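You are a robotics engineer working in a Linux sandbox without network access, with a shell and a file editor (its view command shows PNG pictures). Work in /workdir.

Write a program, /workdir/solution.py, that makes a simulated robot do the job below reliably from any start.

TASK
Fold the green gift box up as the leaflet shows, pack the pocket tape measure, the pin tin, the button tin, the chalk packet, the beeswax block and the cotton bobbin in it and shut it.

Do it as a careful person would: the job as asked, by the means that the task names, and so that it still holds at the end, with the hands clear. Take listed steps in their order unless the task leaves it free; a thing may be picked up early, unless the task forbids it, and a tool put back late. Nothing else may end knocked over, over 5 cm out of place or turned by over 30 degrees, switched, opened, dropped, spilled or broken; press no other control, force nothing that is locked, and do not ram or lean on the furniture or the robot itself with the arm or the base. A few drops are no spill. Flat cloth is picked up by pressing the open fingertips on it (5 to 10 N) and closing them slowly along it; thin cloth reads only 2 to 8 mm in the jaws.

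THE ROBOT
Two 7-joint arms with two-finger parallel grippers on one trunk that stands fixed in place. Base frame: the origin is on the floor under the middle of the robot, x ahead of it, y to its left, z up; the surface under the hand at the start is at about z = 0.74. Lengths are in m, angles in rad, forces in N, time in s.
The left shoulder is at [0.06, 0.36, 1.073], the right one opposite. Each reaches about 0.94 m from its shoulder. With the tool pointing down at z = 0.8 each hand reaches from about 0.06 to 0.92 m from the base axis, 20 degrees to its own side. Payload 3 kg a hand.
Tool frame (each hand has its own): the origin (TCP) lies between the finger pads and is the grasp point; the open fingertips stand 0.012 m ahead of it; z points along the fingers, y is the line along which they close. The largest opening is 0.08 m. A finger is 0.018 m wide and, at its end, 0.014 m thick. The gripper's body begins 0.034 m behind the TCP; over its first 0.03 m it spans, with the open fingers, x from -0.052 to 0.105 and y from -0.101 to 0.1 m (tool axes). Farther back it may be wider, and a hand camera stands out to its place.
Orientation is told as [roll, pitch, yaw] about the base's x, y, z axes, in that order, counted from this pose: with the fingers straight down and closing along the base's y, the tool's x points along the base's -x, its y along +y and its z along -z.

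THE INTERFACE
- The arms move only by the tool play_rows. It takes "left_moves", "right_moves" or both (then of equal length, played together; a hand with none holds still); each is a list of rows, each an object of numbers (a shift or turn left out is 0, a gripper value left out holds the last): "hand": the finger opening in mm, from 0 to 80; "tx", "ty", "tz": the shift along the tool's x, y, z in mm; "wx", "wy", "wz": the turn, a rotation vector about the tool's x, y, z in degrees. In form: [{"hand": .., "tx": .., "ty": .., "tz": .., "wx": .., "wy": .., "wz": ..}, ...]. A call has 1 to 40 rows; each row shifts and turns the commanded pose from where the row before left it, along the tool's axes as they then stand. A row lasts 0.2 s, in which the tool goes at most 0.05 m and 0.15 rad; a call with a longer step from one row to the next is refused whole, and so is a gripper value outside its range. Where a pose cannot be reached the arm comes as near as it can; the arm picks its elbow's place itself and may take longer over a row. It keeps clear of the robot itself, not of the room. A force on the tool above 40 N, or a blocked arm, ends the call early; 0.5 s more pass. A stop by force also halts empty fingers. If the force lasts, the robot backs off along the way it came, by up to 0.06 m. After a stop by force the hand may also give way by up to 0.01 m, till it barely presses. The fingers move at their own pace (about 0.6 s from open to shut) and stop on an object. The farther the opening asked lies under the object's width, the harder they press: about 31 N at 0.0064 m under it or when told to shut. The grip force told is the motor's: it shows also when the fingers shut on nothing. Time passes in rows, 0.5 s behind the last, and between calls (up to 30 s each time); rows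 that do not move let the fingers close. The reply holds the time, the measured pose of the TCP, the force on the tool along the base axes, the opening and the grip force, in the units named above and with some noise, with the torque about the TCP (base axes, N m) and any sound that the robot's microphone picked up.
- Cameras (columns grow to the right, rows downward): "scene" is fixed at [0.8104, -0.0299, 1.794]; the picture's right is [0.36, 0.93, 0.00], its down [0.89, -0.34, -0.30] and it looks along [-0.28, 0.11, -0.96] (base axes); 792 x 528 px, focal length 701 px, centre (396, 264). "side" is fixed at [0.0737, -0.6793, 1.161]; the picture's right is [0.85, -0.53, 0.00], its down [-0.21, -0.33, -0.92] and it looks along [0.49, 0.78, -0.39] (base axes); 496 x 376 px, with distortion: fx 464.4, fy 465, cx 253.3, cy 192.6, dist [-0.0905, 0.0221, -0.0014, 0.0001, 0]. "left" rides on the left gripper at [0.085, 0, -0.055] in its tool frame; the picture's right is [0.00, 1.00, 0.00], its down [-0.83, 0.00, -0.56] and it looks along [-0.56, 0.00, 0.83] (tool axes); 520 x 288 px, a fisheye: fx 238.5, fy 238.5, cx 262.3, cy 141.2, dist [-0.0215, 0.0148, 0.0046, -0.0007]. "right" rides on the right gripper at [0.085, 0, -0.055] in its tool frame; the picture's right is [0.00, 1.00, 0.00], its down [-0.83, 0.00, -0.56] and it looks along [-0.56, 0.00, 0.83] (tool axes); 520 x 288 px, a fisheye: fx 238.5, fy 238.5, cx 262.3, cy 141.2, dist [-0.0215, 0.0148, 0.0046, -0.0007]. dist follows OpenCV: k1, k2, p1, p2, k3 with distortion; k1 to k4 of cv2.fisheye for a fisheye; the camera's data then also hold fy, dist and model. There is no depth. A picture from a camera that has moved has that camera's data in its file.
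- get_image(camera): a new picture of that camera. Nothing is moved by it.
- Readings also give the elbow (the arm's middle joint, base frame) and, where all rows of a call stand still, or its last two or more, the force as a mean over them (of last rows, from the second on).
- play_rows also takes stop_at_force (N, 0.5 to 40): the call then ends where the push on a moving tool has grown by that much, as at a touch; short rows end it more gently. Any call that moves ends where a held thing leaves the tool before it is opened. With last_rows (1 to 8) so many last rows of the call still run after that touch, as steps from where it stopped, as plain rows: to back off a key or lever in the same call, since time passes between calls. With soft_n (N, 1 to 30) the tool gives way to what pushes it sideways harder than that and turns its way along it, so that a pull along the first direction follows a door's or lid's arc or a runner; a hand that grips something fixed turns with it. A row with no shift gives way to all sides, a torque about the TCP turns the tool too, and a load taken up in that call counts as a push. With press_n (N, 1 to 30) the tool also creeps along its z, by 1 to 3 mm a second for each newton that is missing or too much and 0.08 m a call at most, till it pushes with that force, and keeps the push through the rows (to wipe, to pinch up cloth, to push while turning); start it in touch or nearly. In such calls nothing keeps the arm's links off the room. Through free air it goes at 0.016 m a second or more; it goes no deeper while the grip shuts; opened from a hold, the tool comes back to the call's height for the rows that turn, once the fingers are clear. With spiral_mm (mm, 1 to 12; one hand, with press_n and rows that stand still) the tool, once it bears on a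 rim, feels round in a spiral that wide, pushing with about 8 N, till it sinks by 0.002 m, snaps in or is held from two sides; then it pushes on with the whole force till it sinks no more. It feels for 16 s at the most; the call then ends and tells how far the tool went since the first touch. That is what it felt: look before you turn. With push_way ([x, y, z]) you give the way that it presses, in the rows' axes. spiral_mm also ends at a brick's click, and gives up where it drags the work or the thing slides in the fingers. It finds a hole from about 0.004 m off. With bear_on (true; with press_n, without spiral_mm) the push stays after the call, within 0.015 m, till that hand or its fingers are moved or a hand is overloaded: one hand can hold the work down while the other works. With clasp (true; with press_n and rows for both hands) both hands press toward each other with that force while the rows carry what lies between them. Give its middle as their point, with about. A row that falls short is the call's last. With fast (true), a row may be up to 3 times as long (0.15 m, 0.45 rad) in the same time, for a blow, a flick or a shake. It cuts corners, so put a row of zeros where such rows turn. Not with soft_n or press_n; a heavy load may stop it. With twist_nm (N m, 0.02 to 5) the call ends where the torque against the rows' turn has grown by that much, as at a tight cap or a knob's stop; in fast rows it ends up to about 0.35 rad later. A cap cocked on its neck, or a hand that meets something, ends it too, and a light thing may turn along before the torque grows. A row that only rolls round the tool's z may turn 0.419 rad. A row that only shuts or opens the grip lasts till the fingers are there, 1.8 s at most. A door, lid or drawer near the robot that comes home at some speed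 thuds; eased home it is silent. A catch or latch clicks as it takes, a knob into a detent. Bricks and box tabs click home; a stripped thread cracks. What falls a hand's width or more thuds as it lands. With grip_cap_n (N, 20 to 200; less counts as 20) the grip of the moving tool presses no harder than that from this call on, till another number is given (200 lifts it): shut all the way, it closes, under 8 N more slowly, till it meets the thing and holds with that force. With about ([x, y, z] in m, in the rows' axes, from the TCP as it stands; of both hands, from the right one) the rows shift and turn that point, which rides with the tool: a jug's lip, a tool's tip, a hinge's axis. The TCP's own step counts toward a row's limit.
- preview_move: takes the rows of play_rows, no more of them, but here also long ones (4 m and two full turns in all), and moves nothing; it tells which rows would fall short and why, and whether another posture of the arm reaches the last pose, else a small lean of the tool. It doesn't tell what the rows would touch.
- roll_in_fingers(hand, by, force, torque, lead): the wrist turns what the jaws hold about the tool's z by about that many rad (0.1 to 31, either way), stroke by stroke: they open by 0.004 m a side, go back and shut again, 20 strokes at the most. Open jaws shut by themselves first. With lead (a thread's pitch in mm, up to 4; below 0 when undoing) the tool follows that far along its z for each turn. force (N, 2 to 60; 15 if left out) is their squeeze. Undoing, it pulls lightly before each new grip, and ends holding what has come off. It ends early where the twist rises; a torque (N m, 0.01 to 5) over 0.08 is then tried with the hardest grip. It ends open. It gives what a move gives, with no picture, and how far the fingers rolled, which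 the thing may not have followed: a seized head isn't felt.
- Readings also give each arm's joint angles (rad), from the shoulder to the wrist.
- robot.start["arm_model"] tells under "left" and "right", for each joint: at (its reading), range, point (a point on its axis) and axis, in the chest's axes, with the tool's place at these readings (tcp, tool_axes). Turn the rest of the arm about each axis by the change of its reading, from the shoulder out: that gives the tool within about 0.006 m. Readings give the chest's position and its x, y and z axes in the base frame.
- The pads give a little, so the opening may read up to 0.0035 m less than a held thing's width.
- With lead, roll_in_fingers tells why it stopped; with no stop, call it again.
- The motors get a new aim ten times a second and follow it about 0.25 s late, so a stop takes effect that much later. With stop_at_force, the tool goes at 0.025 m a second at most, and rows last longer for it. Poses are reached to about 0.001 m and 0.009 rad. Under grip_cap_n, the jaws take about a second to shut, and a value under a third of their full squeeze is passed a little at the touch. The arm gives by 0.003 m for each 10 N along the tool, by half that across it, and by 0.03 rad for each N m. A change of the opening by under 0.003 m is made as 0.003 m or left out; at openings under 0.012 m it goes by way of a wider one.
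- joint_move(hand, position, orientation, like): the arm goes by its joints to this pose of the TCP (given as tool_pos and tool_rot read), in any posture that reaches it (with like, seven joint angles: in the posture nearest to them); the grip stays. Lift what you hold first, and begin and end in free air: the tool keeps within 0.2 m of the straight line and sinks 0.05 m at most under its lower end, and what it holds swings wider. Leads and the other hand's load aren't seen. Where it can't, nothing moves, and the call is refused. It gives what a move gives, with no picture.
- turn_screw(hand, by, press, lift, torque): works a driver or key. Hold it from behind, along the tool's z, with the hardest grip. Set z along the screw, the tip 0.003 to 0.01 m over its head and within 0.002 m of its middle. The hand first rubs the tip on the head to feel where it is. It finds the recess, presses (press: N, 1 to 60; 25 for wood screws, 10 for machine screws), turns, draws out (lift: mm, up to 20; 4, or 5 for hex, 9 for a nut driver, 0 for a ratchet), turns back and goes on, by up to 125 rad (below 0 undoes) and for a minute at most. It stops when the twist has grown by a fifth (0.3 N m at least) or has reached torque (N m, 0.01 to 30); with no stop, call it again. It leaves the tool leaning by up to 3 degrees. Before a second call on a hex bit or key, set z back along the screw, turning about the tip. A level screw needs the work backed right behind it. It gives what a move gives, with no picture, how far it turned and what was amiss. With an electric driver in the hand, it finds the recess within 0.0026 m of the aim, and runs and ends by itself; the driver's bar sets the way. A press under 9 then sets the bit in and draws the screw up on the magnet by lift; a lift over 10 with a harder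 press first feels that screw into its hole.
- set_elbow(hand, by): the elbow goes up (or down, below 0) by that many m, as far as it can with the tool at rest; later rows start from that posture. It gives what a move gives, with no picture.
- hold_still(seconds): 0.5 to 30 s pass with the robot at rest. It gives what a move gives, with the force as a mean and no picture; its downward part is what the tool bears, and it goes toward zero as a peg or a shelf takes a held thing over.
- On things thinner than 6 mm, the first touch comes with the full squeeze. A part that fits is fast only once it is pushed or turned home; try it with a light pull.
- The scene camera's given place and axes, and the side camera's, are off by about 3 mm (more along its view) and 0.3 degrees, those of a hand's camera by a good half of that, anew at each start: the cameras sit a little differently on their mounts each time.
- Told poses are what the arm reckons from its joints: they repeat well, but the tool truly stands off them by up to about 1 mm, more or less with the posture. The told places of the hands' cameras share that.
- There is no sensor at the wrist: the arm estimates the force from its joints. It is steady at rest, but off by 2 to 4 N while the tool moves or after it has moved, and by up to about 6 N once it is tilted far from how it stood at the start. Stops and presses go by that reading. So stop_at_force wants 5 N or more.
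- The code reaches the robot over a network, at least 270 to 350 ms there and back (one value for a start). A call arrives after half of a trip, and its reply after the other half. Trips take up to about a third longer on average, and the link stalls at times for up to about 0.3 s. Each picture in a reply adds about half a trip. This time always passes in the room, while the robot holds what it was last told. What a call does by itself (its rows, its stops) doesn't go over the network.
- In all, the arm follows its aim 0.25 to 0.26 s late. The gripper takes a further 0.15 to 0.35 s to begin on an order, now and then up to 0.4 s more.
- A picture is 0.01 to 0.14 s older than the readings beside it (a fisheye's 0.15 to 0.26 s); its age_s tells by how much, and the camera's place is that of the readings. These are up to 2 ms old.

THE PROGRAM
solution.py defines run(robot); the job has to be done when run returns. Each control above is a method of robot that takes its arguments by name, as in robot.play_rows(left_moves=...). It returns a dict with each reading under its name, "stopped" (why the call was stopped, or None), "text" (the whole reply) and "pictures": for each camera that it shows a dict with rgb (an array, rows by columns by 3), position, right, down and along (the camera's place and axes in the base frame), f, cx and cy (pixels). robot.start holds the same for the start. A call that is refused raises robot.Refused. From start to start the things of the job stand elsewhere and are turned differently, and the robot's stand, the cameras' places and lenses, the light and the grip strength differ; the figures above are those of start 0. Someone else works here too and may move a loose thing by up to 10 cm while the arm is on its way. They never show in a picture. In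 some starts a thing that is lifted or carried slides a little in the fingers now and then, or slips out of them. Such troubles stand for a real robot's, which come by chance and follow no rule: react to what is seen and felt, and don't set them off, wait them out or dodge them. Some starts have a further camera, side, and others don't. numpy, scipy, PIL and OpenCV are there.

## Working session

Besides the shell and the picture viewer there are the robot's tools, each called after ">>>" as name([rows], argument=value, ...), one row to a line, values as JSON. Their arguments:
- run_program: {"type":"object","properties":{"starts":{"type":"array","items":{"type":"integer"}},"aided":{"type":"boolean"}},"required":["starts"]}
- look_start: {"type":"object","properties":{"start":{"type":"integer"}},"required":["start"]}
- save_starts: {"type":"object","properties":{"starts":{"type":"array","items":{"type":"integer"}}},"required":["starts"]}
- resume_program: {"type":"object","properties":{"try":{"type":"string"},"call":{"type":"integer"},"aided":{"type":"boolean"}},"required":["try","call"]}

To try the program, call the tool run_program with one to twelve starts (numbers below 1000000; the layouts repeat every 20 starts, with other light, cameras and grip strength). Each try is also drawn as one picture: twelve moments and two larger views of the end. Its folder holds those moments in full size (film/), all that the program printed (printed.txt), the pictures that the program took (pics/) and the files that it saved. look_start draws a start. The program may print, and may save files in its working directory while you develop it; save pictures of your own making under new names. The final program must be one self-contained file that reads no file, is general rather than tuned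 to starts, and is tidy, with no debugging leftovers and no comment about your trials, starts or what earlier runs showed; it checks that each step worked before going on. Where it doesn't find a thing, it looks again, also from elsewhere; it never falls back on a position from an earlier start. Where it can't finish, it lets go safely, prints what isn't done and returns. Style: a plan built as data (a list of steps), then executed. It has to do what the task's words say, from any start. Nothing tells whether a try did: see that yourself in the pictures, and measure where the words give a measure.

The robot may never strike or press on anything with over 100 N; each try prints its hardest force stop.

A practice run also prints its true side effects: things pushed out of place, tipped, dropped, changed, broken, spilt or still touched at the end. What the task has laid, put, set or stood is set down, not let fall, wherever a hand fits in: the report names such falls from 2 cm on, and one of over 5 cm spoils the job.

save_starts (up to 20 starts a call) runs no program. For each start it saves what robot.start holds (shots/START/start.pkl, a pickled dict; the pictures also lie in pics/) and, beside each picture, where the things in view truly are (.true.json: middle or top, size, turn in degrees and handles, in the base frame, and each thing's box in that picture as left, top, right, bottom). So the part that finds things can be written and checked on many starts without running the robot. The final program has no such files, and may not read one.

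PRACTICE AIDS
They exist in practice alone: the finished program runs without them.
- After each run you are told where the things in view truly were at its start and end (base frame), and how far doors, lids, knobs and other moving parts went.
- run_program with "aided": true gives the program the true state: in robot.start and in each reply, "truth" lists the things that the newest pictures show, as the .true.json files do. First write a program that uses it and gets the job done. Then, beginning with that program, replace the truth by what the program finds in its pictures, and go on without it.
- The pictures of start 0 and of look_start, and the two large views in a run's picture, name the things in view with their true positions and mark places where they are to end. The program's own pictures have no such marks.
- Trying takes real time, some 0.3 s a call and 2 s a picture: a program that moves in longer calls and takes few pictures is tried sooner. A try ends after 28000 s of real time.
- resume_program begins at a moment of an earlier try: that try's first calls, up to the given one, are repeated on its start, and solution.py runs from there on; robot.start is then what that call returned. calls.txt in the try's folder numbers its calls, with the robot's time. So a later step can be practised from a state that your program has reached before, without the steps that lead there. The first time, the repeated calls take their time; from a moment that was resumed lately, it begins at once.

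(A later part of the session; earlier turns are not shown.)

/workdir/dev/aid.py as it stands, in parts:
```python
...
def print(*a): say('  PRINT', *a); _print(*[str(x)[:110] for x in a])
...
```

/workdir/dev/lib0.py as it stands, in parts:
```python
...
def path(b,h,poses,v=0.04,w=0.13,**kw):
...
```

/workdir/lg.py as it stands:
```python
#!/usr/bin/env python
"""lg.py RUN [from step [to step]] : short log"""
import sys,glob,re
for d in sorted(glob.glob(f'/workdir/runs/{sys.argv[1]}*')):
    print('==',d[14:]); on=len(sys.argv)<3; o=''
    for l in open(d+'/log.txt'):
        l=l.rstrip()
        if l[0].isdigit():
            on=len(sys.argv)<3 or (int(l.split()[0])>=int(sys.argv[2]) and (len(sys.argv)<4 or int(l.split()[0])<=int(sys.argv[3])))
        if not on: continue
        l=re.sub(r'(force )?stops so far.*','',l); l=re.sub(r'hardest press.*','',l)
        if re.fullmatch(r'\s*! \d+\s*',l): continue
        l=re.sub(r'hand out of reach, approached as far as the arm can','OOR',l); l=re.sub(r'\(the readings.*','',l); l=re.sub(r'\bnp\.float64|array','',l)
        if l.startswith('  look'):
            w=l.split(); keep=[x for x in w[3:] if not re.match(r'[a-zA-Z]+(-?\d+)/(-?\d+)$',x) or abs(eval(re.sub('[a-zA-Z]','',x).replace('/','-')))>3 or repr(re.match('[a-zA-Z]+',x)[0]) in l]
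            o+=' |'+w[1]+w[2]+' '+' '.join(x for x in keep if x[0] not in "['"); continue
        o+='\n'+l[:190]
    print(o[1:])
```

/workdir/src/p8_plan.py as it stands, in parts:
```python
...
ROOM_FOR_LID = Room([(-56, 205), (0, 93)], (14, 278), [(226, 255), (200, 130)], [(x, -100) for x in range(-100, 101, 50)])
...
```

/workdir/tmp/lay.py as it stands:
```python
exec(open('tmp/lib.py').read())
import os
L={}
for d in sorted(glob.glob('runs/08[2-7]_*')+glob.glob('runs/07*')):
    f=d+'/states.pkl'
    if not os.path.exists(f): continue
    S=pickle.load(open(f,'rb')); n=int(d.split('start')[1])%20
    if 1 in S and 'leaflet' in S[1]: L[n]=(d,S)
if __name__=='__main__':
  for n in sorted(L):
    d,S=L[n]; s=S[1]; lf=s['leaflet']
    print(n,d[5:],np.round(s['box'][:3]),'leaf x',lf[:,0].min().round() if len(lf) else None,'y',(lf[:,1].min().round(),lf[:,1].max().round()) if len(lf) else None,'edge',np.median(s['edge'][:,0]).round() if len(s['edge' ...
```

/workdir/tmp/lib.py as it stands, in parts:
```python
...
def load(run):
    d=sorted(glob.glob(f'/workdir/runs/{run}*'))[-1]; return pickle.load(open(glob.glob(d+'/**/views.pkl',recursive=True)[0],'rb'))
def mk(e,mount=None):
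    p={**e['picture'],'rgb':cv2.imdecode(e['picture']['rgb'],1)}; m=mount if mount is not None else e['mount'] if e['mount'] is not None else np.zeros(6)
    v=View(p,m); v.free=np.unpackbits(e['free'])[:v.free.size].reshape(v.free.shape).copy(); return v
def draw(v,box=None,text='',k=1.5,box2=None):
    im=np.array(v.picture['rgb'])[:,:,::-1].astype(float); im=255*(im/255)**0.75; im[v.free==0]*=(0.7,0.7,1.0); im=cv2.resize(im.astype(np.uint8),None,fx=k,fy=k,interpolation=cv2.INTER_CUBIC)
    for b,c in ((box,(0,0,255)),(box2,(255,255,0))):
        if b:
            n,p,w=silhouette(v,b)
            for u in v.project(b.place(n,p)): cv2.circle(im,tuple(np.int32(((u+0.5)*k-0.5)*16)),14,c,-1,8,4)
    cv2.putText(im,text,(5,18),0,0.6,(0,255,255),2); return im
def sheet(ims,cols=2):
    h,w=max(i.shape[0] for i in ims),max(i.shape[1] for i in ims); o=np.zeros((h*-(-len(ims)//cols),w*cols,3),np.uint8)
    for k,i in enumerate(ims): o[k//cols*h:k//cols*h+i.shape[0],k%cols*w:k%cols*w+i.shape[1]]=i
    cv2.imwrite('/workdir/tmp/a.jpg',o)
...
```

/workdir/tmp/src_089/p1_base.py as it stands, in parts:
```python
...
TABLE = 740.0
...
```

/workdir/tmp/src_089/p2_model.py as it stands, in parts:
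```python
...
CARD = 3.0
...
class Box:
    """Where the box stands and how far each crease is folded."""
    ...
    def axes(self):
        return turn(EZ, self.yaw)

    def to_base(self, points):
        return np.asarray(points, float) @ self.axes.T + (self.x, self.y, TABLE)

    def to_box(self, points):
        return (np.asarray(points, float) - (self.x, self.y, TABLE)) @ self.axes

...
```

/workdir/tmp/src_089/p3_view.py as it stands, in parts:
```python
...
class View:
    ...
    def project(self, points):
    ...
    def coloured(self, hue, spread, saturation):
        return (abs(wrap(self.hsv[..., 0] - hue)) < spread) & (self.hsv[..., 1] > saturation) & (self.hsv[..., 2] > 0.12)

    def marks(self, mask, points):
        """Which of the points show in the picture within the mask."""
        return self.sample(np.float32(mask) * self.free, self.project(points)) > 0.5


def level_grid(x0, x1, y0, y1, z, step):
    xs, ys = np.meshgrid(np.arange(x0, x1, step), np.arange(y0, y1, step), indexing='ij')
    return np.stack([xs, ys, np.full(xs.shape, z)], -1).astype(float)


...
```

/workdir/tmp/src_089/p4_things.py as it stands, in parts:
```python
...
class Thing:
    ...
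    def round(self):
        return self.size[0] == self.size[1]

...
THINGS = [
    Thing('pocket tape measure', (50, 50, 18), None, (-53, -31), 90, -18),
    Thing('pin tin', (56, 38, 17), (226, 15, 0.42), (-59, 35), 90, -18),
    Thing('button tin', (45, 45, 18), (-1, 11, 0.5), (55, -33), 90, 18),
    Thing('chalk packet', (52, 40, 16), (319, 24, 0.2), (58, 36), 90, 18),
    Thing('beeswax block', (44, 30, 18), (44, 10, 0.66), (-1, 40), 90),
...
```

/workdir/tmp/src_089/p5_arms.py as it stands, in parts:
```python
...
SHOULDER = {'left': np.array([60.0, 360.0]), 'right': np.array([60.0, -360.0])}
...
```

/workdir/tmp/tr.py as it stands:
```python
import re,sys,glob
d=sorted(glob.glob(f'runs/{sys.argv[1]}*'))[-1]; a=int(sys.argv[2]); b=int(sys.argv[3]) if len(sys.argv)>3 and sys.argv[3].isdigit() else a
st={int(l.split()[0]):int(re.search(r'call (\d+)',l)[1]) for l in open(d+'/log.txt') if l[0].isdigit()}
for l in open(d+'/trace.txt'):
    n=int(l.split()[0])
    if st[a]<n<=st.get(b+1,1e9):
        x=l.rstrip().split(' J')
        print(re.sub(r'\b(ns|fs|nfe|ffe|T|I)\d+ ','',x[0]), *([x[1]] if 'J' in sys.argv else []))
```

View /workdir/tmp/a.jpg

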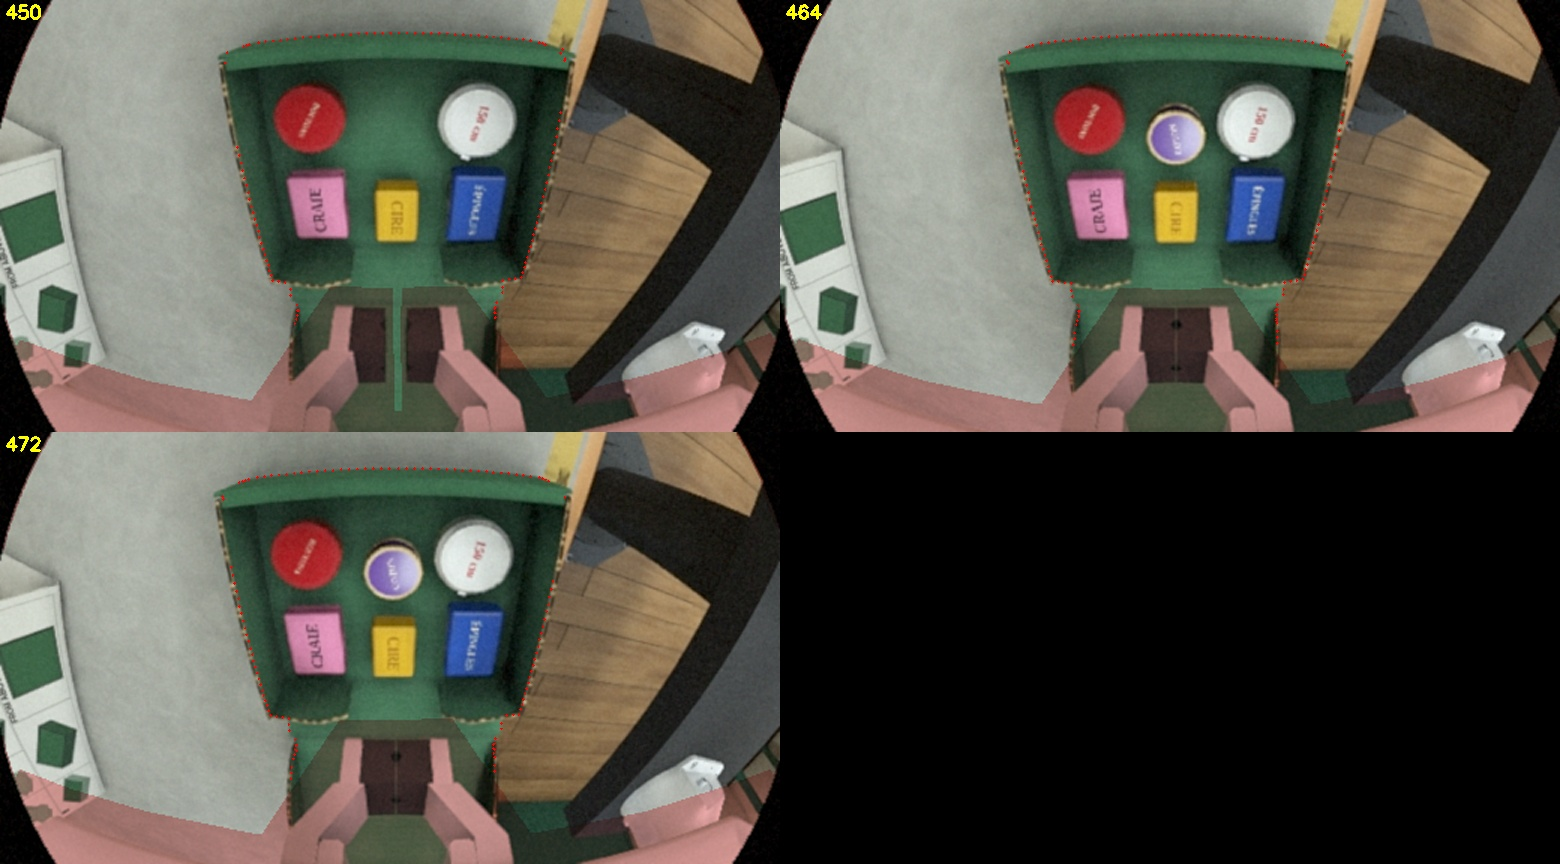

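```bash
cd /workdir && sed -n 1,75p src/p3_view.py; cat > tmp/w2.py <<'E'
exec(open('tmp/lib.py').read())
import os,re,collections
R=collections.defaultdict(list)
def variants(v,thing):
    out={}
    for tag,k,close in (('old',1,0),('c5',1,5),('s.6',.6,0),('s.6c',.6,5)):
        if thing.colour:
            h,sp,s=thing.colour; mask=v.coloured(h,sp,s*k)
        else: mask=(v.hsv[..., 1] < 0.25) & (v.hsv[..., 2] > 0.45)
        mask=np.uint8(mask)
        if close: mask=cv2.morphologyEx(cv2.morphologyEx(mask,cv2.MORPH_OPEN,np.ones((2,2))),cv2.MORPH_CLOSE,np.ones((close,close)))
        out[tag]=cv2.morphologyEx(mask, cv2.MORPH_OPEN, np.ones((5, 5)))
    return out
for d in sorted(glob.glob('runs/08[6789]_*')):
    if not os.path.exists(d+'/views.pkl'): continue
    log=open(d+'/log.txt').read()
    st={int(m[0]):int(m[1]) for m in re.findall(r'^(\d+) .*call (\d+)',log,re.M)}
    if 16 not in st: continue
    looks=[int(x) for x in re.findall(r'look (\d+) r',log) if st[16]<int(x)<=st.get(22,1e9)]
    for e in pickle.load(open(d+'/views.pkl','rb')):
        if e['n'] in looks:
            v=mk(e); b=Box(*e['prior']); t={x['name']:x for x in e['truth']}
            for thing in THINGS:
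                p=t.get(thing.name); q=p and b.to_box(np.array(p['centre'])*1000); inb=bool(p) and abs(q[0])<90 and abs(q[1])<80
                inside = b.to_base(level_grid(-86, 86, -72, 76, CARD + thing.size[2], 2))
                for tag,mask in variants(v,thing).items():
                    R[thing.name,tag,inb].append((4 * v.marks(mask, inside).sum()/((thing.size[0] - 2 * thing.rim) * (thing.size[1] - 2 * thing.rim)),d[5:8]+d[-3:],e['n']))
for thing in THINGS:
    for tag in ('old','c5','s.6','s.6c'):
        print(thing.name,tag,'in',[f'{x[0]:.2f}' for x in sorted(R[thing.name,tag,True])[:4]],len(R[thing.name,tag,True]),'out',[f'{x[0]:.2f}' for x in sorted(R[thing.name,tag,False])[-3:]])
E
python tmp/w2.py
```

```text
# ---------------------------------------------------------------- pictures

class View:
    """One picture and its camera. mount corrects the camera's told place (mm) and axes (degrees)."""

    def __init__(self, picture, mount=np.zeros(6)):
        self.picture = picture
        rgb = cv2.GaussianBlur(np.asarray(picture['rgb'], np.float32), (0, 0), 0.7)
        grey = (np.ptp(rgb, axis=2) < 0.25 * rgb.max(2)) & (rgb.max(2) > 60)
        table = np.median(rgb[grey], 0) if grey.sum() > 1000 else np.float32(128)
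        red, green, blue = np.moveaxis(rgb * 128 / table, 2, 0)
        self.hsv = cv2.cvtColor(rgb / table, cv2.COLOR_RGB2HSV)
        self.green = green - (red + blue) / 2
        self.greenness = (green - np.maximum(red, blue)) / (green + 8)
        self.is_card = np.clip((self.greenness - 0.08) / 0.12, 0, 1)
        self.free = 1 - cv2.dilate((rgb.max(2) < 6).astype(np.uint8), np.ones((5, 5)))
        self.remount(mount)

    def remount(self, mount):
        told = np.array([self.picture[k] for k in ('right', 'down', 'along')], float)
        self.eye = 1000 * np.asarray(self.picture['position']) + mount[:3] @ told
        self.axes = turn(mount[3:], 1) @ told

    def project(self, points):
        p = self.picture
        x, y, z = np.moveaxis((np.asarray(points, float) - self.eye) @ self.axes.T, -1, 0)
        if p.get('model') == 'fisheye':
            r = np.hypot(x, y) + 1e-9
            angle = np.minimum(np.arctan2(r, z), 1.5)
            scale = angle * np.polyval([*p['dist'][::-1], 1], angle ** 2) / r
            u, v = x * scale, y * scale
        else:
            u, v = x / np.maximum(z, 1), y / np.maximum(z, 1)
            if 'dist' in p:
                k1, k2, p1, p2, k3 = p['dist']
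                r2 = np.minimum(u * u + v * v, 1.5)
                scale = np.polyval([k3, k2, k1, 1], r2)
                u, v = (u * scale + 2 * p1 * u * v + p2 * (r2 + 2 * u * u),
                        v * scale + p1 * (r2 + 2 * v * v) + 2 * p2 * u * v)
        return np.stack([p['f'] * u + p['cx'], p.get('fy', p['f']) * v + p['cy']], -1)

    @staticmethod
    def sample(image, pixels, outside=0):
        return map_coordinates(image, [pixels[..., 1], pixels[..., 0]], float, order=1, cval=outside)

    def shows(self, pixels):
        return self.sample(self.free, pixels) > 0.99

    def hide(self, corners):
        """Marks what lies behind the convex body with these corners as not seen."""
        corners = np.asarray(corners)
        steps = np.linspace(0, 1, 7)[:, None, None, None]
        points = (corners[:, None] * steps + corners * (1 - steps)).reshape(-1, 3)
        points = points[(points - self.eye) @ self.axes[2] > 5]
        if len(points) > 2:
            hull = cv2.convexHull(np.clip(self.project(points), -3000, 3000).astype(np.int32))
            cv2.fillConvexPoly(self.free, hull, 0)

    def coloured(self, hue, spread, saturation):
        return (abs(wrap(self.hsv[..., 0] - hue)) < spread) & (self.hsv[..., 1] > saturation) & (self.hsv[..., 2] > 0.12)

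    def marks(self, mask, points):
        """Which of the points show in the picture within the mask."""
        return self.sample(np.float32(mask) * self.free, self.project(points)) > 0.5


def level_grid(x0, x1, y0, y1, z, step):
    xs, ys = np.meshgrid(np.arange(x0, x1, step), np.arange(y0, y1, step), indexing='ij')
    return np.stack([xs, ys, np.full(xs.shape, z)], -1).astype(float)


# ---------------------------------------------------------------- finding the box

def rim_pixels(view, box, names, points, ways):
    """Pixels of rim points, and the unit normals that lead out of their panels in the picture."""
pocket tape measure old in ['0.69', '0.69', '0.69', '0.70'] 209 out ['0.00', '0.00', '0.00']
pocket tape measure c5 in ['0.70', '0.71', '0.71', '0.71'] 209 out ['0.00', '0.00', '0.00']
pocket tape measure s.6 in ['0.69', '0.69', '0.69', '0.70'] 209 out ['0.00', '0.00', '0.00']
pocket tape measure s.6c in ['0.70', '0.71', '0.71', '0.71'] 209 out ['0.00', '0.00', '0.00']
pin tin old in ['1.05', '1.05', '1.05', '1.05'] 175 out ['0.00', '0.00', '0.00']
pin tin c5 in ['1.03', '1.04', '1.05', '1.05'] 175 out ['0.00', '0.00', '0.00']
pin tin s.6 in ['1.07', '1.07', '1.07', '1.08'] 175 out ['0.00', '0.00', '0.00']
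pin tin s.6c in ['1.03', '1.04', '1.05', '1.05'] 175 out ['0.00', '0.00', '0.00']
button tin old in ['0.78', '0.79', '0.79', '0.79'] 141 out ['0.00', '0.00', '0.00']
button tin c5 in ['0.79', '0.79', '0.79', '0.80'] 141 out ['0.00', '0.00', '0.00']
button tin s.6 in ['0.78', '0.79', '0.79', '0.79'] 141 out ['0.00', '0.00', '0.00']
button tin s.6c in ['0.79', '0.79', '0.80', '0.80'] 141 out ['0.00', '0.00', '0.00']
chalk packet old in ['1.05', '1.07', '1.07', '1.11'] 107 out ['0.00', '0.00', '0.00']
chalk packet c5 in ['1.05', '1.06', '1.08', '1.11'] 107 out ['0.00', '0.00', '0.00']
chalk packet s.6 in ['1.05', '1.07', '1.07', '1.11'] 107 out ['0.00', '0.00', '0.00']
chalk packet s.6c in ['1.05', '1.06', '1.08', '1.11'] 107 out ['0.00', '0.01', '0.02']
beeswax block old in ['1.11', '1.11', '1.12', '1.13'] 72 out ['0.00', '0.00', '0.00']
beeswax block c5 in ['1.12', '1.14', '1.14', '1.15'] 72 out ['0.00', '0.00', '0.00']
beeswax block s.6 in ['1.13', '1.14', '1.14', '1.15'] 72 out ['0.00', '0.00', '0.00']
beeswax block s.6c in ['1.13', '1.15', '1.16', '1.16'] 72 out ['0.00', '0.00', '0.00']
cotton bobbin old in ['0.28', '0.30', '0.31', '0.31'] 38 out ['0.00', '0.00', '0.00']
cotton bobbin c5 in ['0.28', '0.29', '0.30', '0.30'] 38 out ['0.00', '0.00', '0.00']
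cotton bobbin s.6 in ['0.76', '0.78', '0.80', '0.81'] 38 out ['0.00', '0.00', '0.00']
cotton bobbin s.6c in ['0.76', '0.80', '0.82', '0.83'] 38 out ['0.00', '0.00', '0.00']
```

```bash
cd /workdir && ./lg.py 089_start271 15 15 | cut -c1-260;  python tmp/tr.py 089_start271 15 | cut -c1-170; echo; python tmp/tr.py 089_start245 15 | cut -c1-170
```

```text
== 089_start271
15 raise the back wall call 188 t505 512,96,2 |193r d1.0,0.9,-0.2 |199l d-0.1,-1.8,-0.1 fbe80/84
  ! 208 stopped in row 26 (right hand): the force on the tool passed its limit at 40 N
  PRINT raise the back wall: stopped in row 26 (right hand): the force on the tool passed its limit at 40 N  |218r d1.3,-0.1,-0.1 fl27/52 |224l d0.7,-0.8,-0.2 fl54/52
189 t509 512,95 nbe82 fbe84 nw100 fw92 fl28 L[-0,330,189]F0,0,0w0e1 R[2,155,29]F0,-1,0w80e1
190 t511 512,95 nbe82 fbe84 nw100 fw92 fl28 L[-0,330,189]F0,0,0w0e1 R[2,154,120]F0,-1,1w80e2
191 t514 512,95 nbe82 fbe84 nw100 fw92 fl28 L[-0,420,201]F0,-1,0w0e1 R[1,155,120]F-0,-1,2w80e1
192 t517 512,95 F90 fl28 L[-0,420,201]F1,-1,-0w0e0 R[-1,-90,201]F1,-0,1w0e1
194 t520 512,95 fbe84 F90 L[-2,420,201]F1,-2,0w0e0 R[1,-86,65]F0,-0,4w80e1
195 t521 512,96 fbe84 F90 L[-2,420,201]F1,-2,0w0e0 R[1,-86,64]F-0,-1,8w80e2
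196 t522 512,96 fbe84 F90 L[-2,420,201]F1,-2,0w0e0 R[1,-86,64]F-2,-2,14w80e5
197 t523 512,96 fbe84 F90 L[-2,420,201]F1,-2,0w0e0 R[1,-86,64]F-3,-2,17w80e5
198 t525 512,96 fbe84 F90 L[-1,330,259]F0,0,1w0e2 R[1,-86,64]F-2,-3,17w80e5
200 t530 512,96 F90 fl28 L[0,350,103]F1,-3,-1w0e1 R[2,-84,64]F-3,-2,16w80e5
201 t531 512,96 F90 fl28 L[0,344,19]F-1,-2,0w0e1 R[2,-84,64]F-3,-4,16w80e5
202 t535 512,96 F90 L7 nw100 fl71 B4 L[-0,296,49]F2,5,0w0e2 R[2,-84,64]F-1,-3,16w80e5
203 t539 512,96 F90 nw100 fl91 L[-0,297,13]F2,2,-0w0e1 R[2,-84,64]F-3,-3,16w80e5
204 t541 512,95 F90 nw100 fl93 L[0,296,12]F1,7,0w0e4 R[2,-84,64]F-2,-3,16w80e5
205 t545 512,95 F90 nw100 fl93 L[0,296,12]F1,7,0w0e4 R[2,-84,64]F-2,-3,16w80e5
206 t550 513,93 F90 L13 nw100 fl48 B24 L[-0,264,106]F1,2,-1w0e1 R[3,-85,64]F-1,-5,16w80e6
207 t552 513,93 F90 L13 nw100 fl51 B23 L[0,243,90]F-1,2,1w0e1 R[3,-85,64]F-1,-4,15w80e6
208 t558 513,94 F90 L8 nw100 fl52 B86 L[-0,96,183]F1,1,1w0e38 R[3,-85,66]F-0,-3,4w80e8
209 t560 513,94 F90 L8 nw100 fl52 B86 L[-0,96,195]F1,1,-3w0e1 R[3,-85,66]F-0,-3,5w80e0
210 t561 513,94 F90 L4 fw92 fl52 B61 L[3,196,200]F-1,0,-0w0e1 R[3,-84,67]F-1,-1,7w80e1
211 t563 513,79 F90 L3 fl52 B51 L[3,195,200]F-1,1,0w0e0 R[3,-85,77]F1,-0,0w80e2
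212 t565 513,74 F90 nw100 fw92 fl52 B48 L[3,196,200]F1,-0,0w0e1 R[-0,-184,199]F-1,2,1w80e1
213 t568 513,74 F90 fl52 L[-48,428,280]F-1,-1,1w0e0 R[-0,-185,199]F1,-1,2w80e1
214 t570 513,74 F90 nw100 fw92 fl52 B29 L[-48,428,280]F-0,0,1w0e1 R[-73,-342,278]F1,-2,2w80e2
215 t577 513,74 F90 nw100 fw92 fl52 B29 L[-48,428,280]F0,-1,1w0e1 R[-73,-342,280]F-0,-2,3w80e2
216 t579 513,74 F90 nw100 fw92 fl52 B29 L[1,421,200]F0,-3,-0w0e1 R[-73,-342,280]F1,-1,2w80e0
217 t582 513,74 F90 fl52 L[0,421,200]F-0,0,1w0e1 R[-1,-88,199]F-1,-2,0w0e1
219 t585 513,74 fbe84 F90 L[-1,441,200]F1,-1,1w0e1 R[-1,-86,67]F1,-1,2w80e1
220 t586 513,74 fbe84 F90 L[-1,441,200]F1,-1,1w0e0 R[1,-86,64]F-1,0,8w80e3
221 t587 513,74 fbe84 F90 L[-1,441,200]F1,-1,1w0e0 R[1,-86,64]F-1,1,12w80e5
222 t588 513,74 fbe84 F90 L[-1,441,200]F1,-1,0w0e1 R[1,-86,64]F-3,1,16w80e6
223 t591 513,74 F90 fl52 L[-1,330,260]F1,1,-1w0e1 R[1,-86,64]F-3,0,18w80e6

216 t552 527,102 nbe84 fbe84 nw91 fw91 fl28 L[-1,332,189]F2,1,1w0e1 R[2,155,29]F1,3,1w80e1
217 t554 527,102 nbe84 fbe84 nw91 fw91 fl28 L[-1,332,189]F3,1,1w0e1 R[1,154,118]F1,2,-0w80e2
218 t557 527,102 nbe84 fbe84 nw91 fw91 fl28 L[1,419,199]F0,1,1w0e1 R[2,155,118]F1,2,-0w80e1
219 t560 527,102 F90 fl28 L[1,419,200]F1,1,1w0e0 R[-0,-90,200]F1,3,1w0e1
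221 t563 527,102 fbe84 F90 L[-4,419,200]F1,1,-0w0e0 R[0,-85,66]F1,-0,2w80e1
222 t564 527,102 fbe84 F90 L[-4,419,200]F1,1,-0w0e0 R[0,-85,64]F-1,-1,8w80e2
223 t565 527,102 fbe84 F90 L[-4,419,200]F1,1,-0w0e0 R[0,-85,64]F-2,-2,14w80e4
224 t566 527,102 fbe84 F90 L[-4,419,200]F1,1,-0w0e0 R[0,-85,64]F-3,-2,16w80e5
225 t568 527,102 fbe84 F90 L[-1,330,260]F2,1,1w0e1 R[0,-85,64]F-3,-2,17w80e6
227 t572 527,102 F90 fl28 L[0,349,102]F2,-0,1w0e0 R[3,-83,64]F-2,-2,16w80e6
228 t574 527,102 F90 fl28 L[0,344,20]F2,1,2w0e1 R[3,-83,64]F-3,-2,17w80e6
229 t578 527,102 F90 L8 fw91 fl69 B4 L[1,296,50]F0,5,1w0e2 R[3,-83,64]F-2,-1,16w80e6
230 t582 527,101 F90 fw91 fl92 L[1,297,14]F-1,5,3w0e2 R[3,-83,64]F-1,-1,15w80e6
231 t583 527,101 F90 fw91 fl93 L[1,296,13]F-0,11,2w0e4 R[3,-84,64]F-1,-3,16w80e5
232 t587 527,101 F90 fw91 fl93 L[1,296,13]F0,11,2w0e4 R[3,-84,64]F-1,-3,16w80e5
233 t592 528,100 F90 L13 nw91 fl42 B23 L[-0,265,106]F2,2,0w0e1 R[4,-84,64]F-2,-4,15w80e6
234 t595 528,100 F90 L13 nw91 fl51 B23 L[0,243,91]F2,4,0w0e1 R[4,-84,64]F1,-2,15w80e6
235 t601 528,101 F90 L17 nw91 fl52 B92 L[-0,58,184]F1,1,1w0e1 R[4,-84,64]F0,-1,14w80e6
236 t607 528,101 F90 L17 nw91 fl52 B91 L[-0,58,184]F1,1,1w0e1 R[4,-84,64]F1,-1,14w80e6
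237 t611 528,101 F90 L5 nw91 fl52 B43 L[-0,232,129]F1,1,0w0e0 R[4,-83,64]F1,-3,14w80e6
238 t614 528,101 F90 fl52 L[-1,364,207]F2,1,1w0e2 R[4,-83,64]F2,-2,13w80e6
239 t616 528,101 F90 fl52 L[0,331,260]F2,1,-0w0e1 R[4,-84,64]F1,-2,14w80e6
```

```bash
cd /workdir && ./lg.py 089_start246 9 14 | cut -c1-220;  python tmp/tr.py 089_start246 13 J | cut -c1-230 | awk 'NR>=6' | grep -v "w80e[0-2] [-0-9]" | head -40; grep -i -A12 "side effect" runs/089_start246/*.txt | head -20; ls runs/089_start246 runs/089_start246/film
```

```text
== 089_start246
9 slide the lid within reach call 140 t356 424,70,-7 |145l d-0.9,-0.6,-0.6 |153l d-0.7,0.3,-0.5
10 turn the far back ear in call 153 t390 433,126,3 |158r d-2.6,-0.6,-0.8 |163l d-1.2,-1.1,-0.7 |169l d0.2,-0.7,-0.4 fbe78/83
11 turn the near back ear in call 169 t429 434,125,4 |174l d-0.9,-0.2,-0.5 |180r d-3.6,-2.2,-0.7 fbe76/83 |186r d-3.6,-2.1,-0.8 nbe84/86 fbe75/83
12 crease the near wing call 186 t470 431,124,3
  table 189 -0.9 -0.9 F6 |196r d-4.1,-1.8,-0.6 fbe74/83 nw12/13
  table 199 -0.8 -0.8 F5 |206r d-3.5,-2.1,-0.4 fbe75/83 nw91/90
13 crease the far wing call 206 t536 433,124,4 |213r d-4.1,-1.7,-0.5 fbe74/83 |220l d-0.9,-0.5,-0.3 fbe74/83
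  ! 222 stopped in row 3 (left hand): the force on the tool passed its limit at 40 N
  PRINT crease the far wing: stopped in row 3 (left hand): the force on the tool passed its limit at 40 N  |232r d-2.2,-0.7,-0.5 fbe75/83 |240l d-1.1,-0.7,-0.2 fbe75/83
  ! 242 stopped in row 3 (left hand): the force on the tool passed its limit at 40 N
  PRINT crease the far wing: stopped in row 3 (left hand): the force on the tool passed its limit at 40 N  |251r d-2.6,-0.9,-0.4 fbe75/83 |259l d-1.2,-1.1,-0.3 fbe75/83
  ! 261 stopped in row 3 (left hand): the force on the tool passed its limit at 40 N
  PRINT crease the far wing: stopped in row 3 (left hand): the force on the tool passed its limit at 40 N  |271r d-2.3,-1.6,-0.4 fbe75/83 |278l d-0.4,-0.5,-0.1 fbe75/83
  table 281 1.2 1.2 F11 |288l d-2.0,-0.8,-0.5 fbe75/83 fw90/91
14 start the flap call 288 t709 439,131,4
  table 291 0.8 0.8 F12 |297l d-1.3,-0.1,0.2 fbe75/83 fl27/27
212 t549 436,126 nbe86 fbe83 L[-0,419,199]F1,0,1w0e0 R[-0,90,200]F-0,1,1w0e1 0.77,-0.82,-1.32,2.65,-0.97,1.03,-1.29/0.31,0.74,0.87,1.63,-0.63,1.07,-0.27
215 t554 436,126 nbe86 fbe83 nw90 L[-0,419,199]F0,1,0w0e0 R[1,157,16]F-1,-1,9w80e5 0.77,-0.82,-1.32,2.65,-0.97,1.03,-1.29/0.45,1.14,0.69,1.51,-0.81,0.52,-0.22
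216 t555 436,127 nbe86 fbe83 nw90 L[-0,419,200]F0,1,0w0e0 R[1,158,16]F-1,-2,20w80e11 0.77,-0.82,-1.32,2.65,-0.97,1.03,-1.29/0.45,1.15,0.69,1.51,-0.81,0.52,-0.22
217 t556 436,127 nbe86 fbe83 nw90 L[-0,419,200]F0,0,0w0e1 R[1,158,16]F-2,-4,24w80e13 0.77,-0.82,-1.32,2.65,-0.97,1.03,-1.29/0.45,1.15,0.69,1.51,-0.81,0.52,-0.22
218 t557 436,127 nbe86 fbe83 nw90 L[-0,419,200]F0,1,0w0e1 R[1,158,16]F-3,-4,26w80e14 0.77,-0.82,-1.32,2.65,-0.97,1.03,-1.29/0.45,1.15,0.69,1.51,-0.81,0.52,-0.22
219 t559 436,127 nbe86 fbe83 nw90 L[-0,330,191]F-0,1,1w0e1 R[1,158,16]F-3,-5,26w80e14 0.87,-0.78,-1.24,2.75,-0.94,0.96,-1.09/0.45,1.15,0.69,1.51,-0.81,0.52,-0.22
221 t564 436,127 nbe86 fbe83 nw90 L[152,254,87]F-1,0,-1w0e1 R[-1,156,16]F-3,-4,25w80e14 1.77,-0.94,-1.98,2.28,-0.89,0.71,-1.11/0.45,1.15,0.69,1.51,-0.81,0.52,-0.23
222 t565 436,127 nbe86 fbe83 nw90 L[150,250,30]F-0,1,1w0e13 R[-1,156,16]F-2,1,7w80e15 2.02,-0.86,-2.20,2.24,-1.12,0.67,-0.85/0.45,1.15,0.69,1.50,-0.81,0.52,-0.23
231 t590 436,126 nbe86 fbe83 L[0,419,200]F-1,2,0w0e0 R[1,91,201]F0,-0,-1w0e2 0.77,-0.80,-1.32,2.65,-0.96,1.01,-1.31/1.32,0.58,-0.38,1.62,0.25,0.99,-0.78
234 t595 437,127 nbe86 fbe83 nw90 L[-0,420,200]F-2,1,-1w0e0 R[1,158,17]F-2,-2,10w80e7 0.77,-0.80,-1.32,2.65,-0.96,1.01,-1.31/1.15,0.96,-0.11,1.52,0.58,0.46,-1.03
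235 t596 437,128 nbe86 fbe83 nw90 L[-0,420,200]F-2,1,-1w0e0 R[1,158,17]F-5,-5,19w80e12 0.77,-0.80,-1.32,2.65,-0.96,1.01,-1.31/1.14,0.96,-0.10,1.52,0.58,0.46,-1.04
236 t598 437,128 nbe86 fbe83 nw90 L[-0,420,200]F-2,1,-1w0e1 R[1,158,17]F-5,-7,24w80e15 0.77,-0.80,-1.32,2.65,-0.96,1.01,-1.31/1.14,0.96,-0.10,1.52,0.58,0.46,-1.04
237 t599 437,128 nbe86 fbe83 nw90 L[-0,420,200]F-2,1,-1w0e1 R[1,158,17]F-5,-7,24w80e15 0.77,-0.80,-1.32,2.65,-0.96,1.01,-1.31/1.14,0.96,-0.10,1.52,0.58,0.46,-1.04
238 t600 437,128 nbe86 fbe83 nw90 L[-0,420,200]F-2,1,-1w0e1 R[1,158,17]F-5,-7,26w80e16 0.77,-0.80,-1.32,2.65,-0.96,1.01,-1.31/1.14,0.96,-0.10,1.52,0.58,0.46,-1.04
239 t602 437,128 nbe86 fbe83 nw90 L[-1,330,191]F-1,-0,-1w0e1 R[1,158,17]F-5,-7,26w80e16 0.87,-0.76,-1.24,2.75,-0.93,0.95,-1.10/1.14,0.96,-0.10,1.52,0.58,0.46,-1.04
241 t606 437,128 nbe86 fbe83 nw90 L[151,254,86]F-1,0,-1w0e0 R[-0,157,17]F-4,-5,26w80e16 1.77,-0.92,-1.99,2.28,-0.87,0.70,-1.12/1.14,0.96,-0.10,1.51,0.58,0.46,-1.04
242 t608 437,128 nbe86 fbe83 nw90 L[151,250,19]F-2,-0,2w0e3 R[-1,157,17]F2,1,1w80e17 2.10,-0.84,-2.26,2.22,-1.17,0.66,-0.79/1.14,0.95,-0.10,1.52,0.58,0.46,-1.04
250 t627 438,127 nbe86 fbe83 L[-0,419,200]F-0,2,1w0e0 R[0,91,200]F0,-1,-1w0e1 0.76,-0.77,-1.30,2.64,-0.92,1.00,-1.33/1.16,0.56,-0.18,1.63,0.12,0.97,-0.70
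252 t631 438,127 nbe86 fbe83 nw90 L[-1,421,200]F0,2,-0w0e0 R[1,156,19]F0,0,1w79e1 0.76,-0.77,-1.30,2.64,-0.92,1.00,-1.33/1.04,0.94,0.01,1.54,0.41,0.43,-0.94
253 t632 438,128 nbe86 fbe83 nw90 L[-1,420,200]F0,2,-0w0e0 R[1,157,16]F-2,-3,11w80e6 0.76,-0.77,-1.30,2.64,-0.92,1.00,-1.33/1.04,0.95,0.01,1.53,0.40,0.43,-0.94
254 t634 438,128 nbe86 fbe83 nw90 L[-1,420,201]F0,2,-0w0e0 R[1,158,16]F-5,-5,20w80e11 0.76,-0.77,-1.30,2.64,-0.92,1.00,-1.33/1.04,0.95,0.01,1.53,0.40,0.43,-0.94
255 t635 438,128 nbe86 fbe83 nw90 L[-1,420,201]F0,2,-0w0e0 R[1,158,16]F-6,-6,23w80e13 0.76,-0.77,-1.30,2.64,-0.92,1.00,-1.33/1.04,0.95,0.01,1.52,0.40,0.43,-0.94
256 t636 438,128 nbe86 fbe83 nw90 L[-1,420,201]F0,2,-0w0e0 R[1,158,16]F-6,-7,25w80e15 0.76,-0.77,-1.30,2.64,-0.92,1.00,-1.33/1.04,0.95,0.01,1.52,0.40,0.43,-0.94
257 t637 439,128 nbe86 fbe83 nw90 L[-1,420,201]F0,2,-0w0e0 R[1,158,16]F-7,-7,27w80e15 0.76,-0.77,-1.30,2.64,-0.92,1.00,-1.33/1.04,0.95,0.01,1.52,0.40,0.43,-0.94
258 t639 439,129 nbe86 fbe83 nw90 L[-0,330,190]F-1,1,-0w0e1 R[1,158,16]F-5,-7,26w80e15 0.87,-0.72,-1.23,2.74,-0.90,0.93,-1.13/1.04,0.95,0.01,1.52,0.40,0.43,-0.94
260 t644 439,129 nbe86 fbe83 nw90 L[150,253,86]F0,-1,-1w0e1 R[-1,156,16]F-5,-6,26w80e15 1.80,-0.89,-2.01,2.28,-0.83,0.68,-1.15/1.04,0.96,0.01,1.52,0.40,0.43,-0.94
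261 t645 439,129 nbe86 fbe83 nw90 L[150,250,19]F-1,-1,0w0e2 R[-0,157,17]F2,2,2w79e16 2.13,-0.82,-2.29,2.22,-1.11,0.64,-0.83/1.04,0.95,0.01,1.52,0.40,0.43,-0.93
262 t647 439,129 nbe86 fbe83 nw90 L[149,250,32]F0,1,-0w0e1 R[-1,157,17]F1,1,2w79e0 2.10,-0.79,-2.25,2.24,-1.08,0.65,-0.85/1.03,0.95,0.01,1.52,0.40,0.43,-0.93
263 t649 439,130 nbe86 fbe83 nw90 L[157,350,200]F-1,0,-1w0e1 R[-0,156,17]F1,0,2w79e0 1.56,-0.60,-1.76,2.23,-0.73,0.93,-1.25/1.03,0.95,0.01,1.52,0.40,0.43,-0.93
264 t650 439,130 nbe86 fbe83 nw90 L[157,349,200]F-0,1,-1w0e1 R[-1,156,28]F1,3,0w79e1 1.56,-0.60,-1.76,2.23,-0.73,0.93,-1.25/1.04,0.93,0.01,1.54,0.39,0.44,-0.93
265 t653 439,130 nbe86 fbe83 F90 L[157,350,200]F-1,-1,-1w0e1 R[-7,57,199]F0,3,-0w79e1 1.56,-0.60,-1.76,2.23,-0.73,0.93,-1.25/0.98,0.38,-0.02,1.98,0.39,0.56,-0.98
266 t655 439,130 nbe86 fbe83 F90 L[39,391,281]F2,0,-1w0e1 R[-7,57,199]F2,3,0w79e1 0.82,-0.75,-1.13,2.49,-0.74,1.16,-1.39/0.98,0.38,-0.02,1.98,0.39,0.56,-0.98
267 t659 439,130 F90 nw90 L[39,391,281]F-0,0,1w0e1 R[-14,-378,280]F1,-0,-0w79e2 0.82,-0.75,-1.13,2.49,-0.74,1.16,-1.39/0.62,-0.39,-0.34,2.60,-0.16,0.92,-1.16
268 t661 439,130 F90 nw90 L[39,391,281]F-1,-0,1w0e1 R[-12,-378,280]F-1,-0,0w79e2 0.82,-0.75,-1.13,2.49,-0.74,1.16,-1.39/0.97,-0.47,-0.68,2.59,-0.36,0.96,-1.01
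269 t663 439,130 nbe86 fbe83 nw90 L[-0,420,200]F0,-0,0w0e1 R[-13,-378,280]F1,0,0w79e0 0.76,-0.72,-1.30,2.64,-0.89,0.97,-1.36/0.97,-0.47,-0.68,2.59,-0.36,0.96,-1.01
270 t667 439,130 nbe86 fbe83 L[-0,420,200]F0,-2,-1w0e1 R[-2,91,200]F1,1,0w0e2 0.75,-0.72,-1.30,2.64,-0.89,0.97,-1.36/1.32,0.59,-0.38,1.62,0.25,0.99,-0.79
272 t670 439,130 nbe86 fbe83 nw90 L[-0,419,200]F1,-2,0w0e0 R[0,157,20]F1,2,1w79e1 0.75,-0.72,-1.30,2.64,-0.89,0.97,-1.36/1.16,0.96,-0.13,1.51,0.60,0.48,-1.04
273 t672 439,130 nbe86 fbe83 nw90 L[-0,419,200]F1,-1,-0w0e0 R[-0,157,17]F-1,1,11w80e6 0.75,-0.72,-1.30,2.64,-0.89,0.97,-1.36/1.15,0.96,-0.12,1.50,0.60,0.47,-1.05
274 t673 439,130 nbe86 fbe83 nw90 L[-0,419,200]F1,-2,-0w0e1 R[-0,157,17]F-4,-3,20w80e11 0.75,-0.72,-1.30,2.64,-0.89,0.97,-1.36/1.15,0.96,-0.12,1.50,0.60,0.47,-1.05
275 t674 439,130 nbe86 fbe83 nw90 L[-0,419,201]F1,-1,-0w0e1 R[-0,157,17]F-5,-4,24w80e14 0.75,-0.72,-1.30,2.64,-0.89,0.97,-1.36/1.15,0.96,-0.12,1.50,0.60,0.47,-1.05
runs/089_start246:
calls.txt
film
film.png
log.txt
pics
printed.txt
solution.py
states.pkl
trace.txt
views.pkl

runs/089_start246/film:
00_0s.png
01_40s.png
02_83s.png
03_130s.png
04_192s.png
05_280s.png
06_356s.png
07_497s.png
08_684s.png
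09_847s.png
10_993s.png
11_1149s.png
```

```bash
cd /workdir && cat > tmp/w1.py <<'E'
exec(open('tmp/lib.py').read())
L=load('089_start246')
st=pickle.load(open('runs/089_start246/states.pkl','rb'))[13]
print(st['box'][:3]); b=Box(*st['box']); lf=st['leaflet']; print(np.round(b.to_box(np.c_[lf,np.full(len(lf),TABLE)])[::12,:2]).tolist())
ims=[]
for e in L:
    if e['n'] in (220,):
        v=mk(e); b=Box(*e['prior']); ims.append(draw(v,b,str(e['n'])))
im=cv2.imread('runs/089_start246/film/08_684s.png'); ims.append(im)
sheet(ims)
print([ (x['name'],x.get('centre'),x.get('size')) for e in L[:3] for x in e['truth'] if 'leaf' in x['name']][:1])
E
python tmp/w1.py
```

```text
(np.float64(432.64012959926373), np.float64(123.61628998138383), np.float64(3.5705354383027963))
[[676.0, 179.0], [299.0, -215.0], [228.0, 70.0], [324.0, 287.0], [672.0, 107.0], [296.0, -213.0], [227.0, 82.0], [334.0, 295.0], [667.0, 36.0], [293.0, -210.0], [226.0, 95.0], [343.0, 303.0], [663.0, -35.0], [290.0, -208.0], [225.0, 107.0], [352.0, 311.0], [658.0, -106.0], [287.0, -206.0], [223.0, 119.0], [362.0, 320.0], [654.0, -178.0], [284.0, -204.0], [222.0, 131.0], [371.0, 328.0], [650.0, -249.0], [281.0, -202.0], [221.0, 143.0]]
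[]
```

View /workdir/tmp/a.jpg

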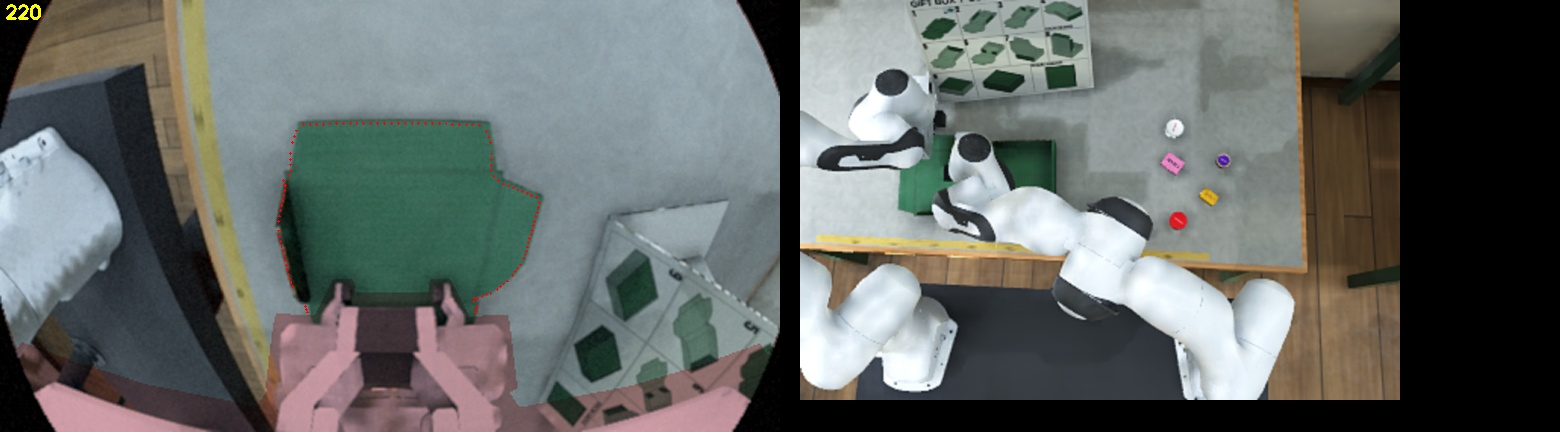

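```bash
cd /workdir && cat tmp/room.py; cat > tmp/w3.py <<'E'
exec(open('tmp/lib.py').read())
st=pickle.load(open('runs/089_start246/states.pkl','rb'))[9]
lf=st['leaflet']; n=len(lf)//20; print(np.round(lf[:n]).tolist()); e=st['edge']; print(np.median(e[:,0]), st['box'][:3])
room=ROOM_FOR_LID
for x,y,yaw in ((433,124,3.6),(420,124,4),(410,124,4),(410,100,4),(410,100,0),(400,60,4),(420,160,0),(430,180,0),(440,200,0),(440,180,4),(430,150,8),(420,100,8),(430,100,12),(430,60,12)):
    p=Box(x,y,yaw); on=lambda s: np.reshape(s,(-1,2))@p.axes[:2,:2].T+(x,y)
    h=on(room.hands); l=(h[:,:1]-lf[:,0])[abs(h[:,1:]-lf[:,1])<45].max(initial=-100)
    print(x,y,yaw,'R',np.linalg.norm(on(room.right)-SHOULDER['right'],axis=1).max().round(),'L',np.linalg.norm(on(room.left)-SHOULDER['left']).round(),'leaf',l.round(), on((251,225)).round())
E
python tmp/w3.py; grep -h "^1[03] " runs/08[789]_start{246,266}/log.txt
```

```text
exec(open('tmp/lay.py').read().split("if __name__")[0])
def mkjob(s):
    job=type('J',(),{})(); job.box=Box(*s['box']); job.edge=s['edge']; job.leaflet=s['leaflet']; job.places={k:Sighting(*v) for k,v in s['places'].items()}; return job
def dist(b,p,h): return round(np.linalg.norm(b.to_base((*p,0))[:2]-SHOULDER[h]))
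RB=globals().get('ROOM_FOR_LID') or Room([(-67,202),(0,93)],[(0,130)],[(226,255),(200,130)],[(x,-100) for x in (-100,-50,0,50,100)])
def gap(job,b):
    o=[]
    for t in THINGS:
        p=b.to_box((*job.places[t.name].middle,0)); o.append(np.hypot(max(abs(p[0])-93,0),max(abs(p[1]-100)-183,0))-t.radius)
    return round(min(o))
if __name__=='__main__':
  for n in sorted(L):
    d,S=L[n]; job=mkjob(S[1]); b0=job.box
    a=job.box=best_place(job,ROOM_FOR_TRAY,RB) or b0
    a=job.box=job.box.folded({n:90 for n in ('far side','near side','far front ear','near front ear','front wall')}).folded({'wall top':82,'inner wall':98})
    b=best_place(job,RB,RB) or a
    lf=job.leaflet; h=b.to_base((226,255,0)); 
    print(n,np.round([b0.x,b0.y,b0.yaw]),'->',np.round([a.x,a.y,a.yaw]),'->',np.round([b.x,b.y,b.yaw]),'R',dist(b,(-67,202),'right'),'L',dist(a,(0,130),'left'),dist(b,(14,278),"left"),'gap',gap(job,b),'edge',round(b.x-np.median(job.edge[:,0])),'leaf',round(lf[abs(lf[:,1]-h[1])<45,0].min(initial=2000)-h[0]))
[[1096.0, 344.0], [1036.0, 384.0], [792.0, 480.0], [788.0, 480.0], [732.0, 424.0], [696.0, 380.0], [644.0, 308.0], [644.0, 280.0], [656.0, 204.0], [692.0, -12.0], [704.0, -40.0], [724.0, -60.0], [744.0, -72.0], [916.0, -136.0], [1000.0, -136.0], [1096.0, -108.0]]
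230.0 (np.float64(423.94922251641214), np.float64(69.70776679417796), np.float64(-6.524397732647404))
433 124 3.6 R 750.0 L 372.0 leaf -20.0 [[669. 364.]]
420 124 4 R 743.0 L 357.0 leaf -34.0 [[655. 366.]]
410 124 4 R 740.0 L 347.0 leaf -44.0 [[645. 366.]]
410 100 4 R 717.0 L 345.0 leaf -40.0 [[645. 342.]]
410 100 0 R 727.0 L 364.0 leaf -11.0 [[661. 325.]]
400 60 4 R 677.0 L 335.0 leaf -37.0 [[635. 302.]]
420 160 0 R 786.0 L 382.0 leaf -24.0 [[671. 385.]]
430 180 0 R 808.0 L 396.0 leaf -14.0 [[681. 405.]]
440 200 0 R 831.0 L 411.0 leaf -4.0 [[691. 425.]]
440 180 4 R 803.0 L 387.0 leaf -14.0 [[675. 422.]]
430 150 8 R 761.0 L 352.0 leaf -34.0 [[647. 408.]]
420 100 8 R 711.0 L 336.0 leaf -44.0 [[637. 358.]]
430 100 12 R 704.0 L 326.0 leaf -46.0 [[629. 372.]]
430 60 12 R 667.0 L 327.0 leaf -47.0 [[629. 332.]]
10 turn the far back ear in call 175 t432 429,85,7
13 crease the far wing call 234 t605 436,86,5
10 turn the far back ear in call 153 t390 433,126,3
13 crease the far wing call 206 t536 433,124,4
10 turn the far back ear in call 155 t396 425,142,1
13 crease the far wing call 198 t511 431,143,0
10 turn the far back ear in call 146 t372 433,142,5
13 crease the far wing call 189 t488 440,143,4
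```

```bash
cd /workdir && cat > tmp/w1.py <<'E'
exec(open('tmp/lib.py').read())
from scipy.optimize import least_squares
L=load('089_start246')
st=pickle.load(open('runs/089_start246/states.pkl','rb'))[13]; lf=st['leaflet']; n=len(lf)//20
ims=[]
for e in L:
    if e['n'] in (220,145) or (e['cam']=='left' and e['n']<14):
        v=mk(e); im=draw(v,None,str(e['n']))
        for p in lf:
            u=v.project([*p,TABLE]); cv2.circle(im,tuple(np.int32(u*1.5)),1,(0,0,255),-1)
        for z in (0,60):
            u=v.project([669,364,TABLE+z]); cv2.circle(im,tuple(np.int32(u*1.5)),3,(255,0,255*(z>0)),-1)
        ims.append(im)
        if e['n']==220:
            for px in ((610,215),(545,405),(728,202)):
                print(least_squares(lambda q: v.project([*q,TABLE])*1.5-px,[640,350]).x.round())
sheet(ims)
E
python tmp/w1.py
```

```text
[632. 380.]
[727. -43.]
[822. 411.]
```

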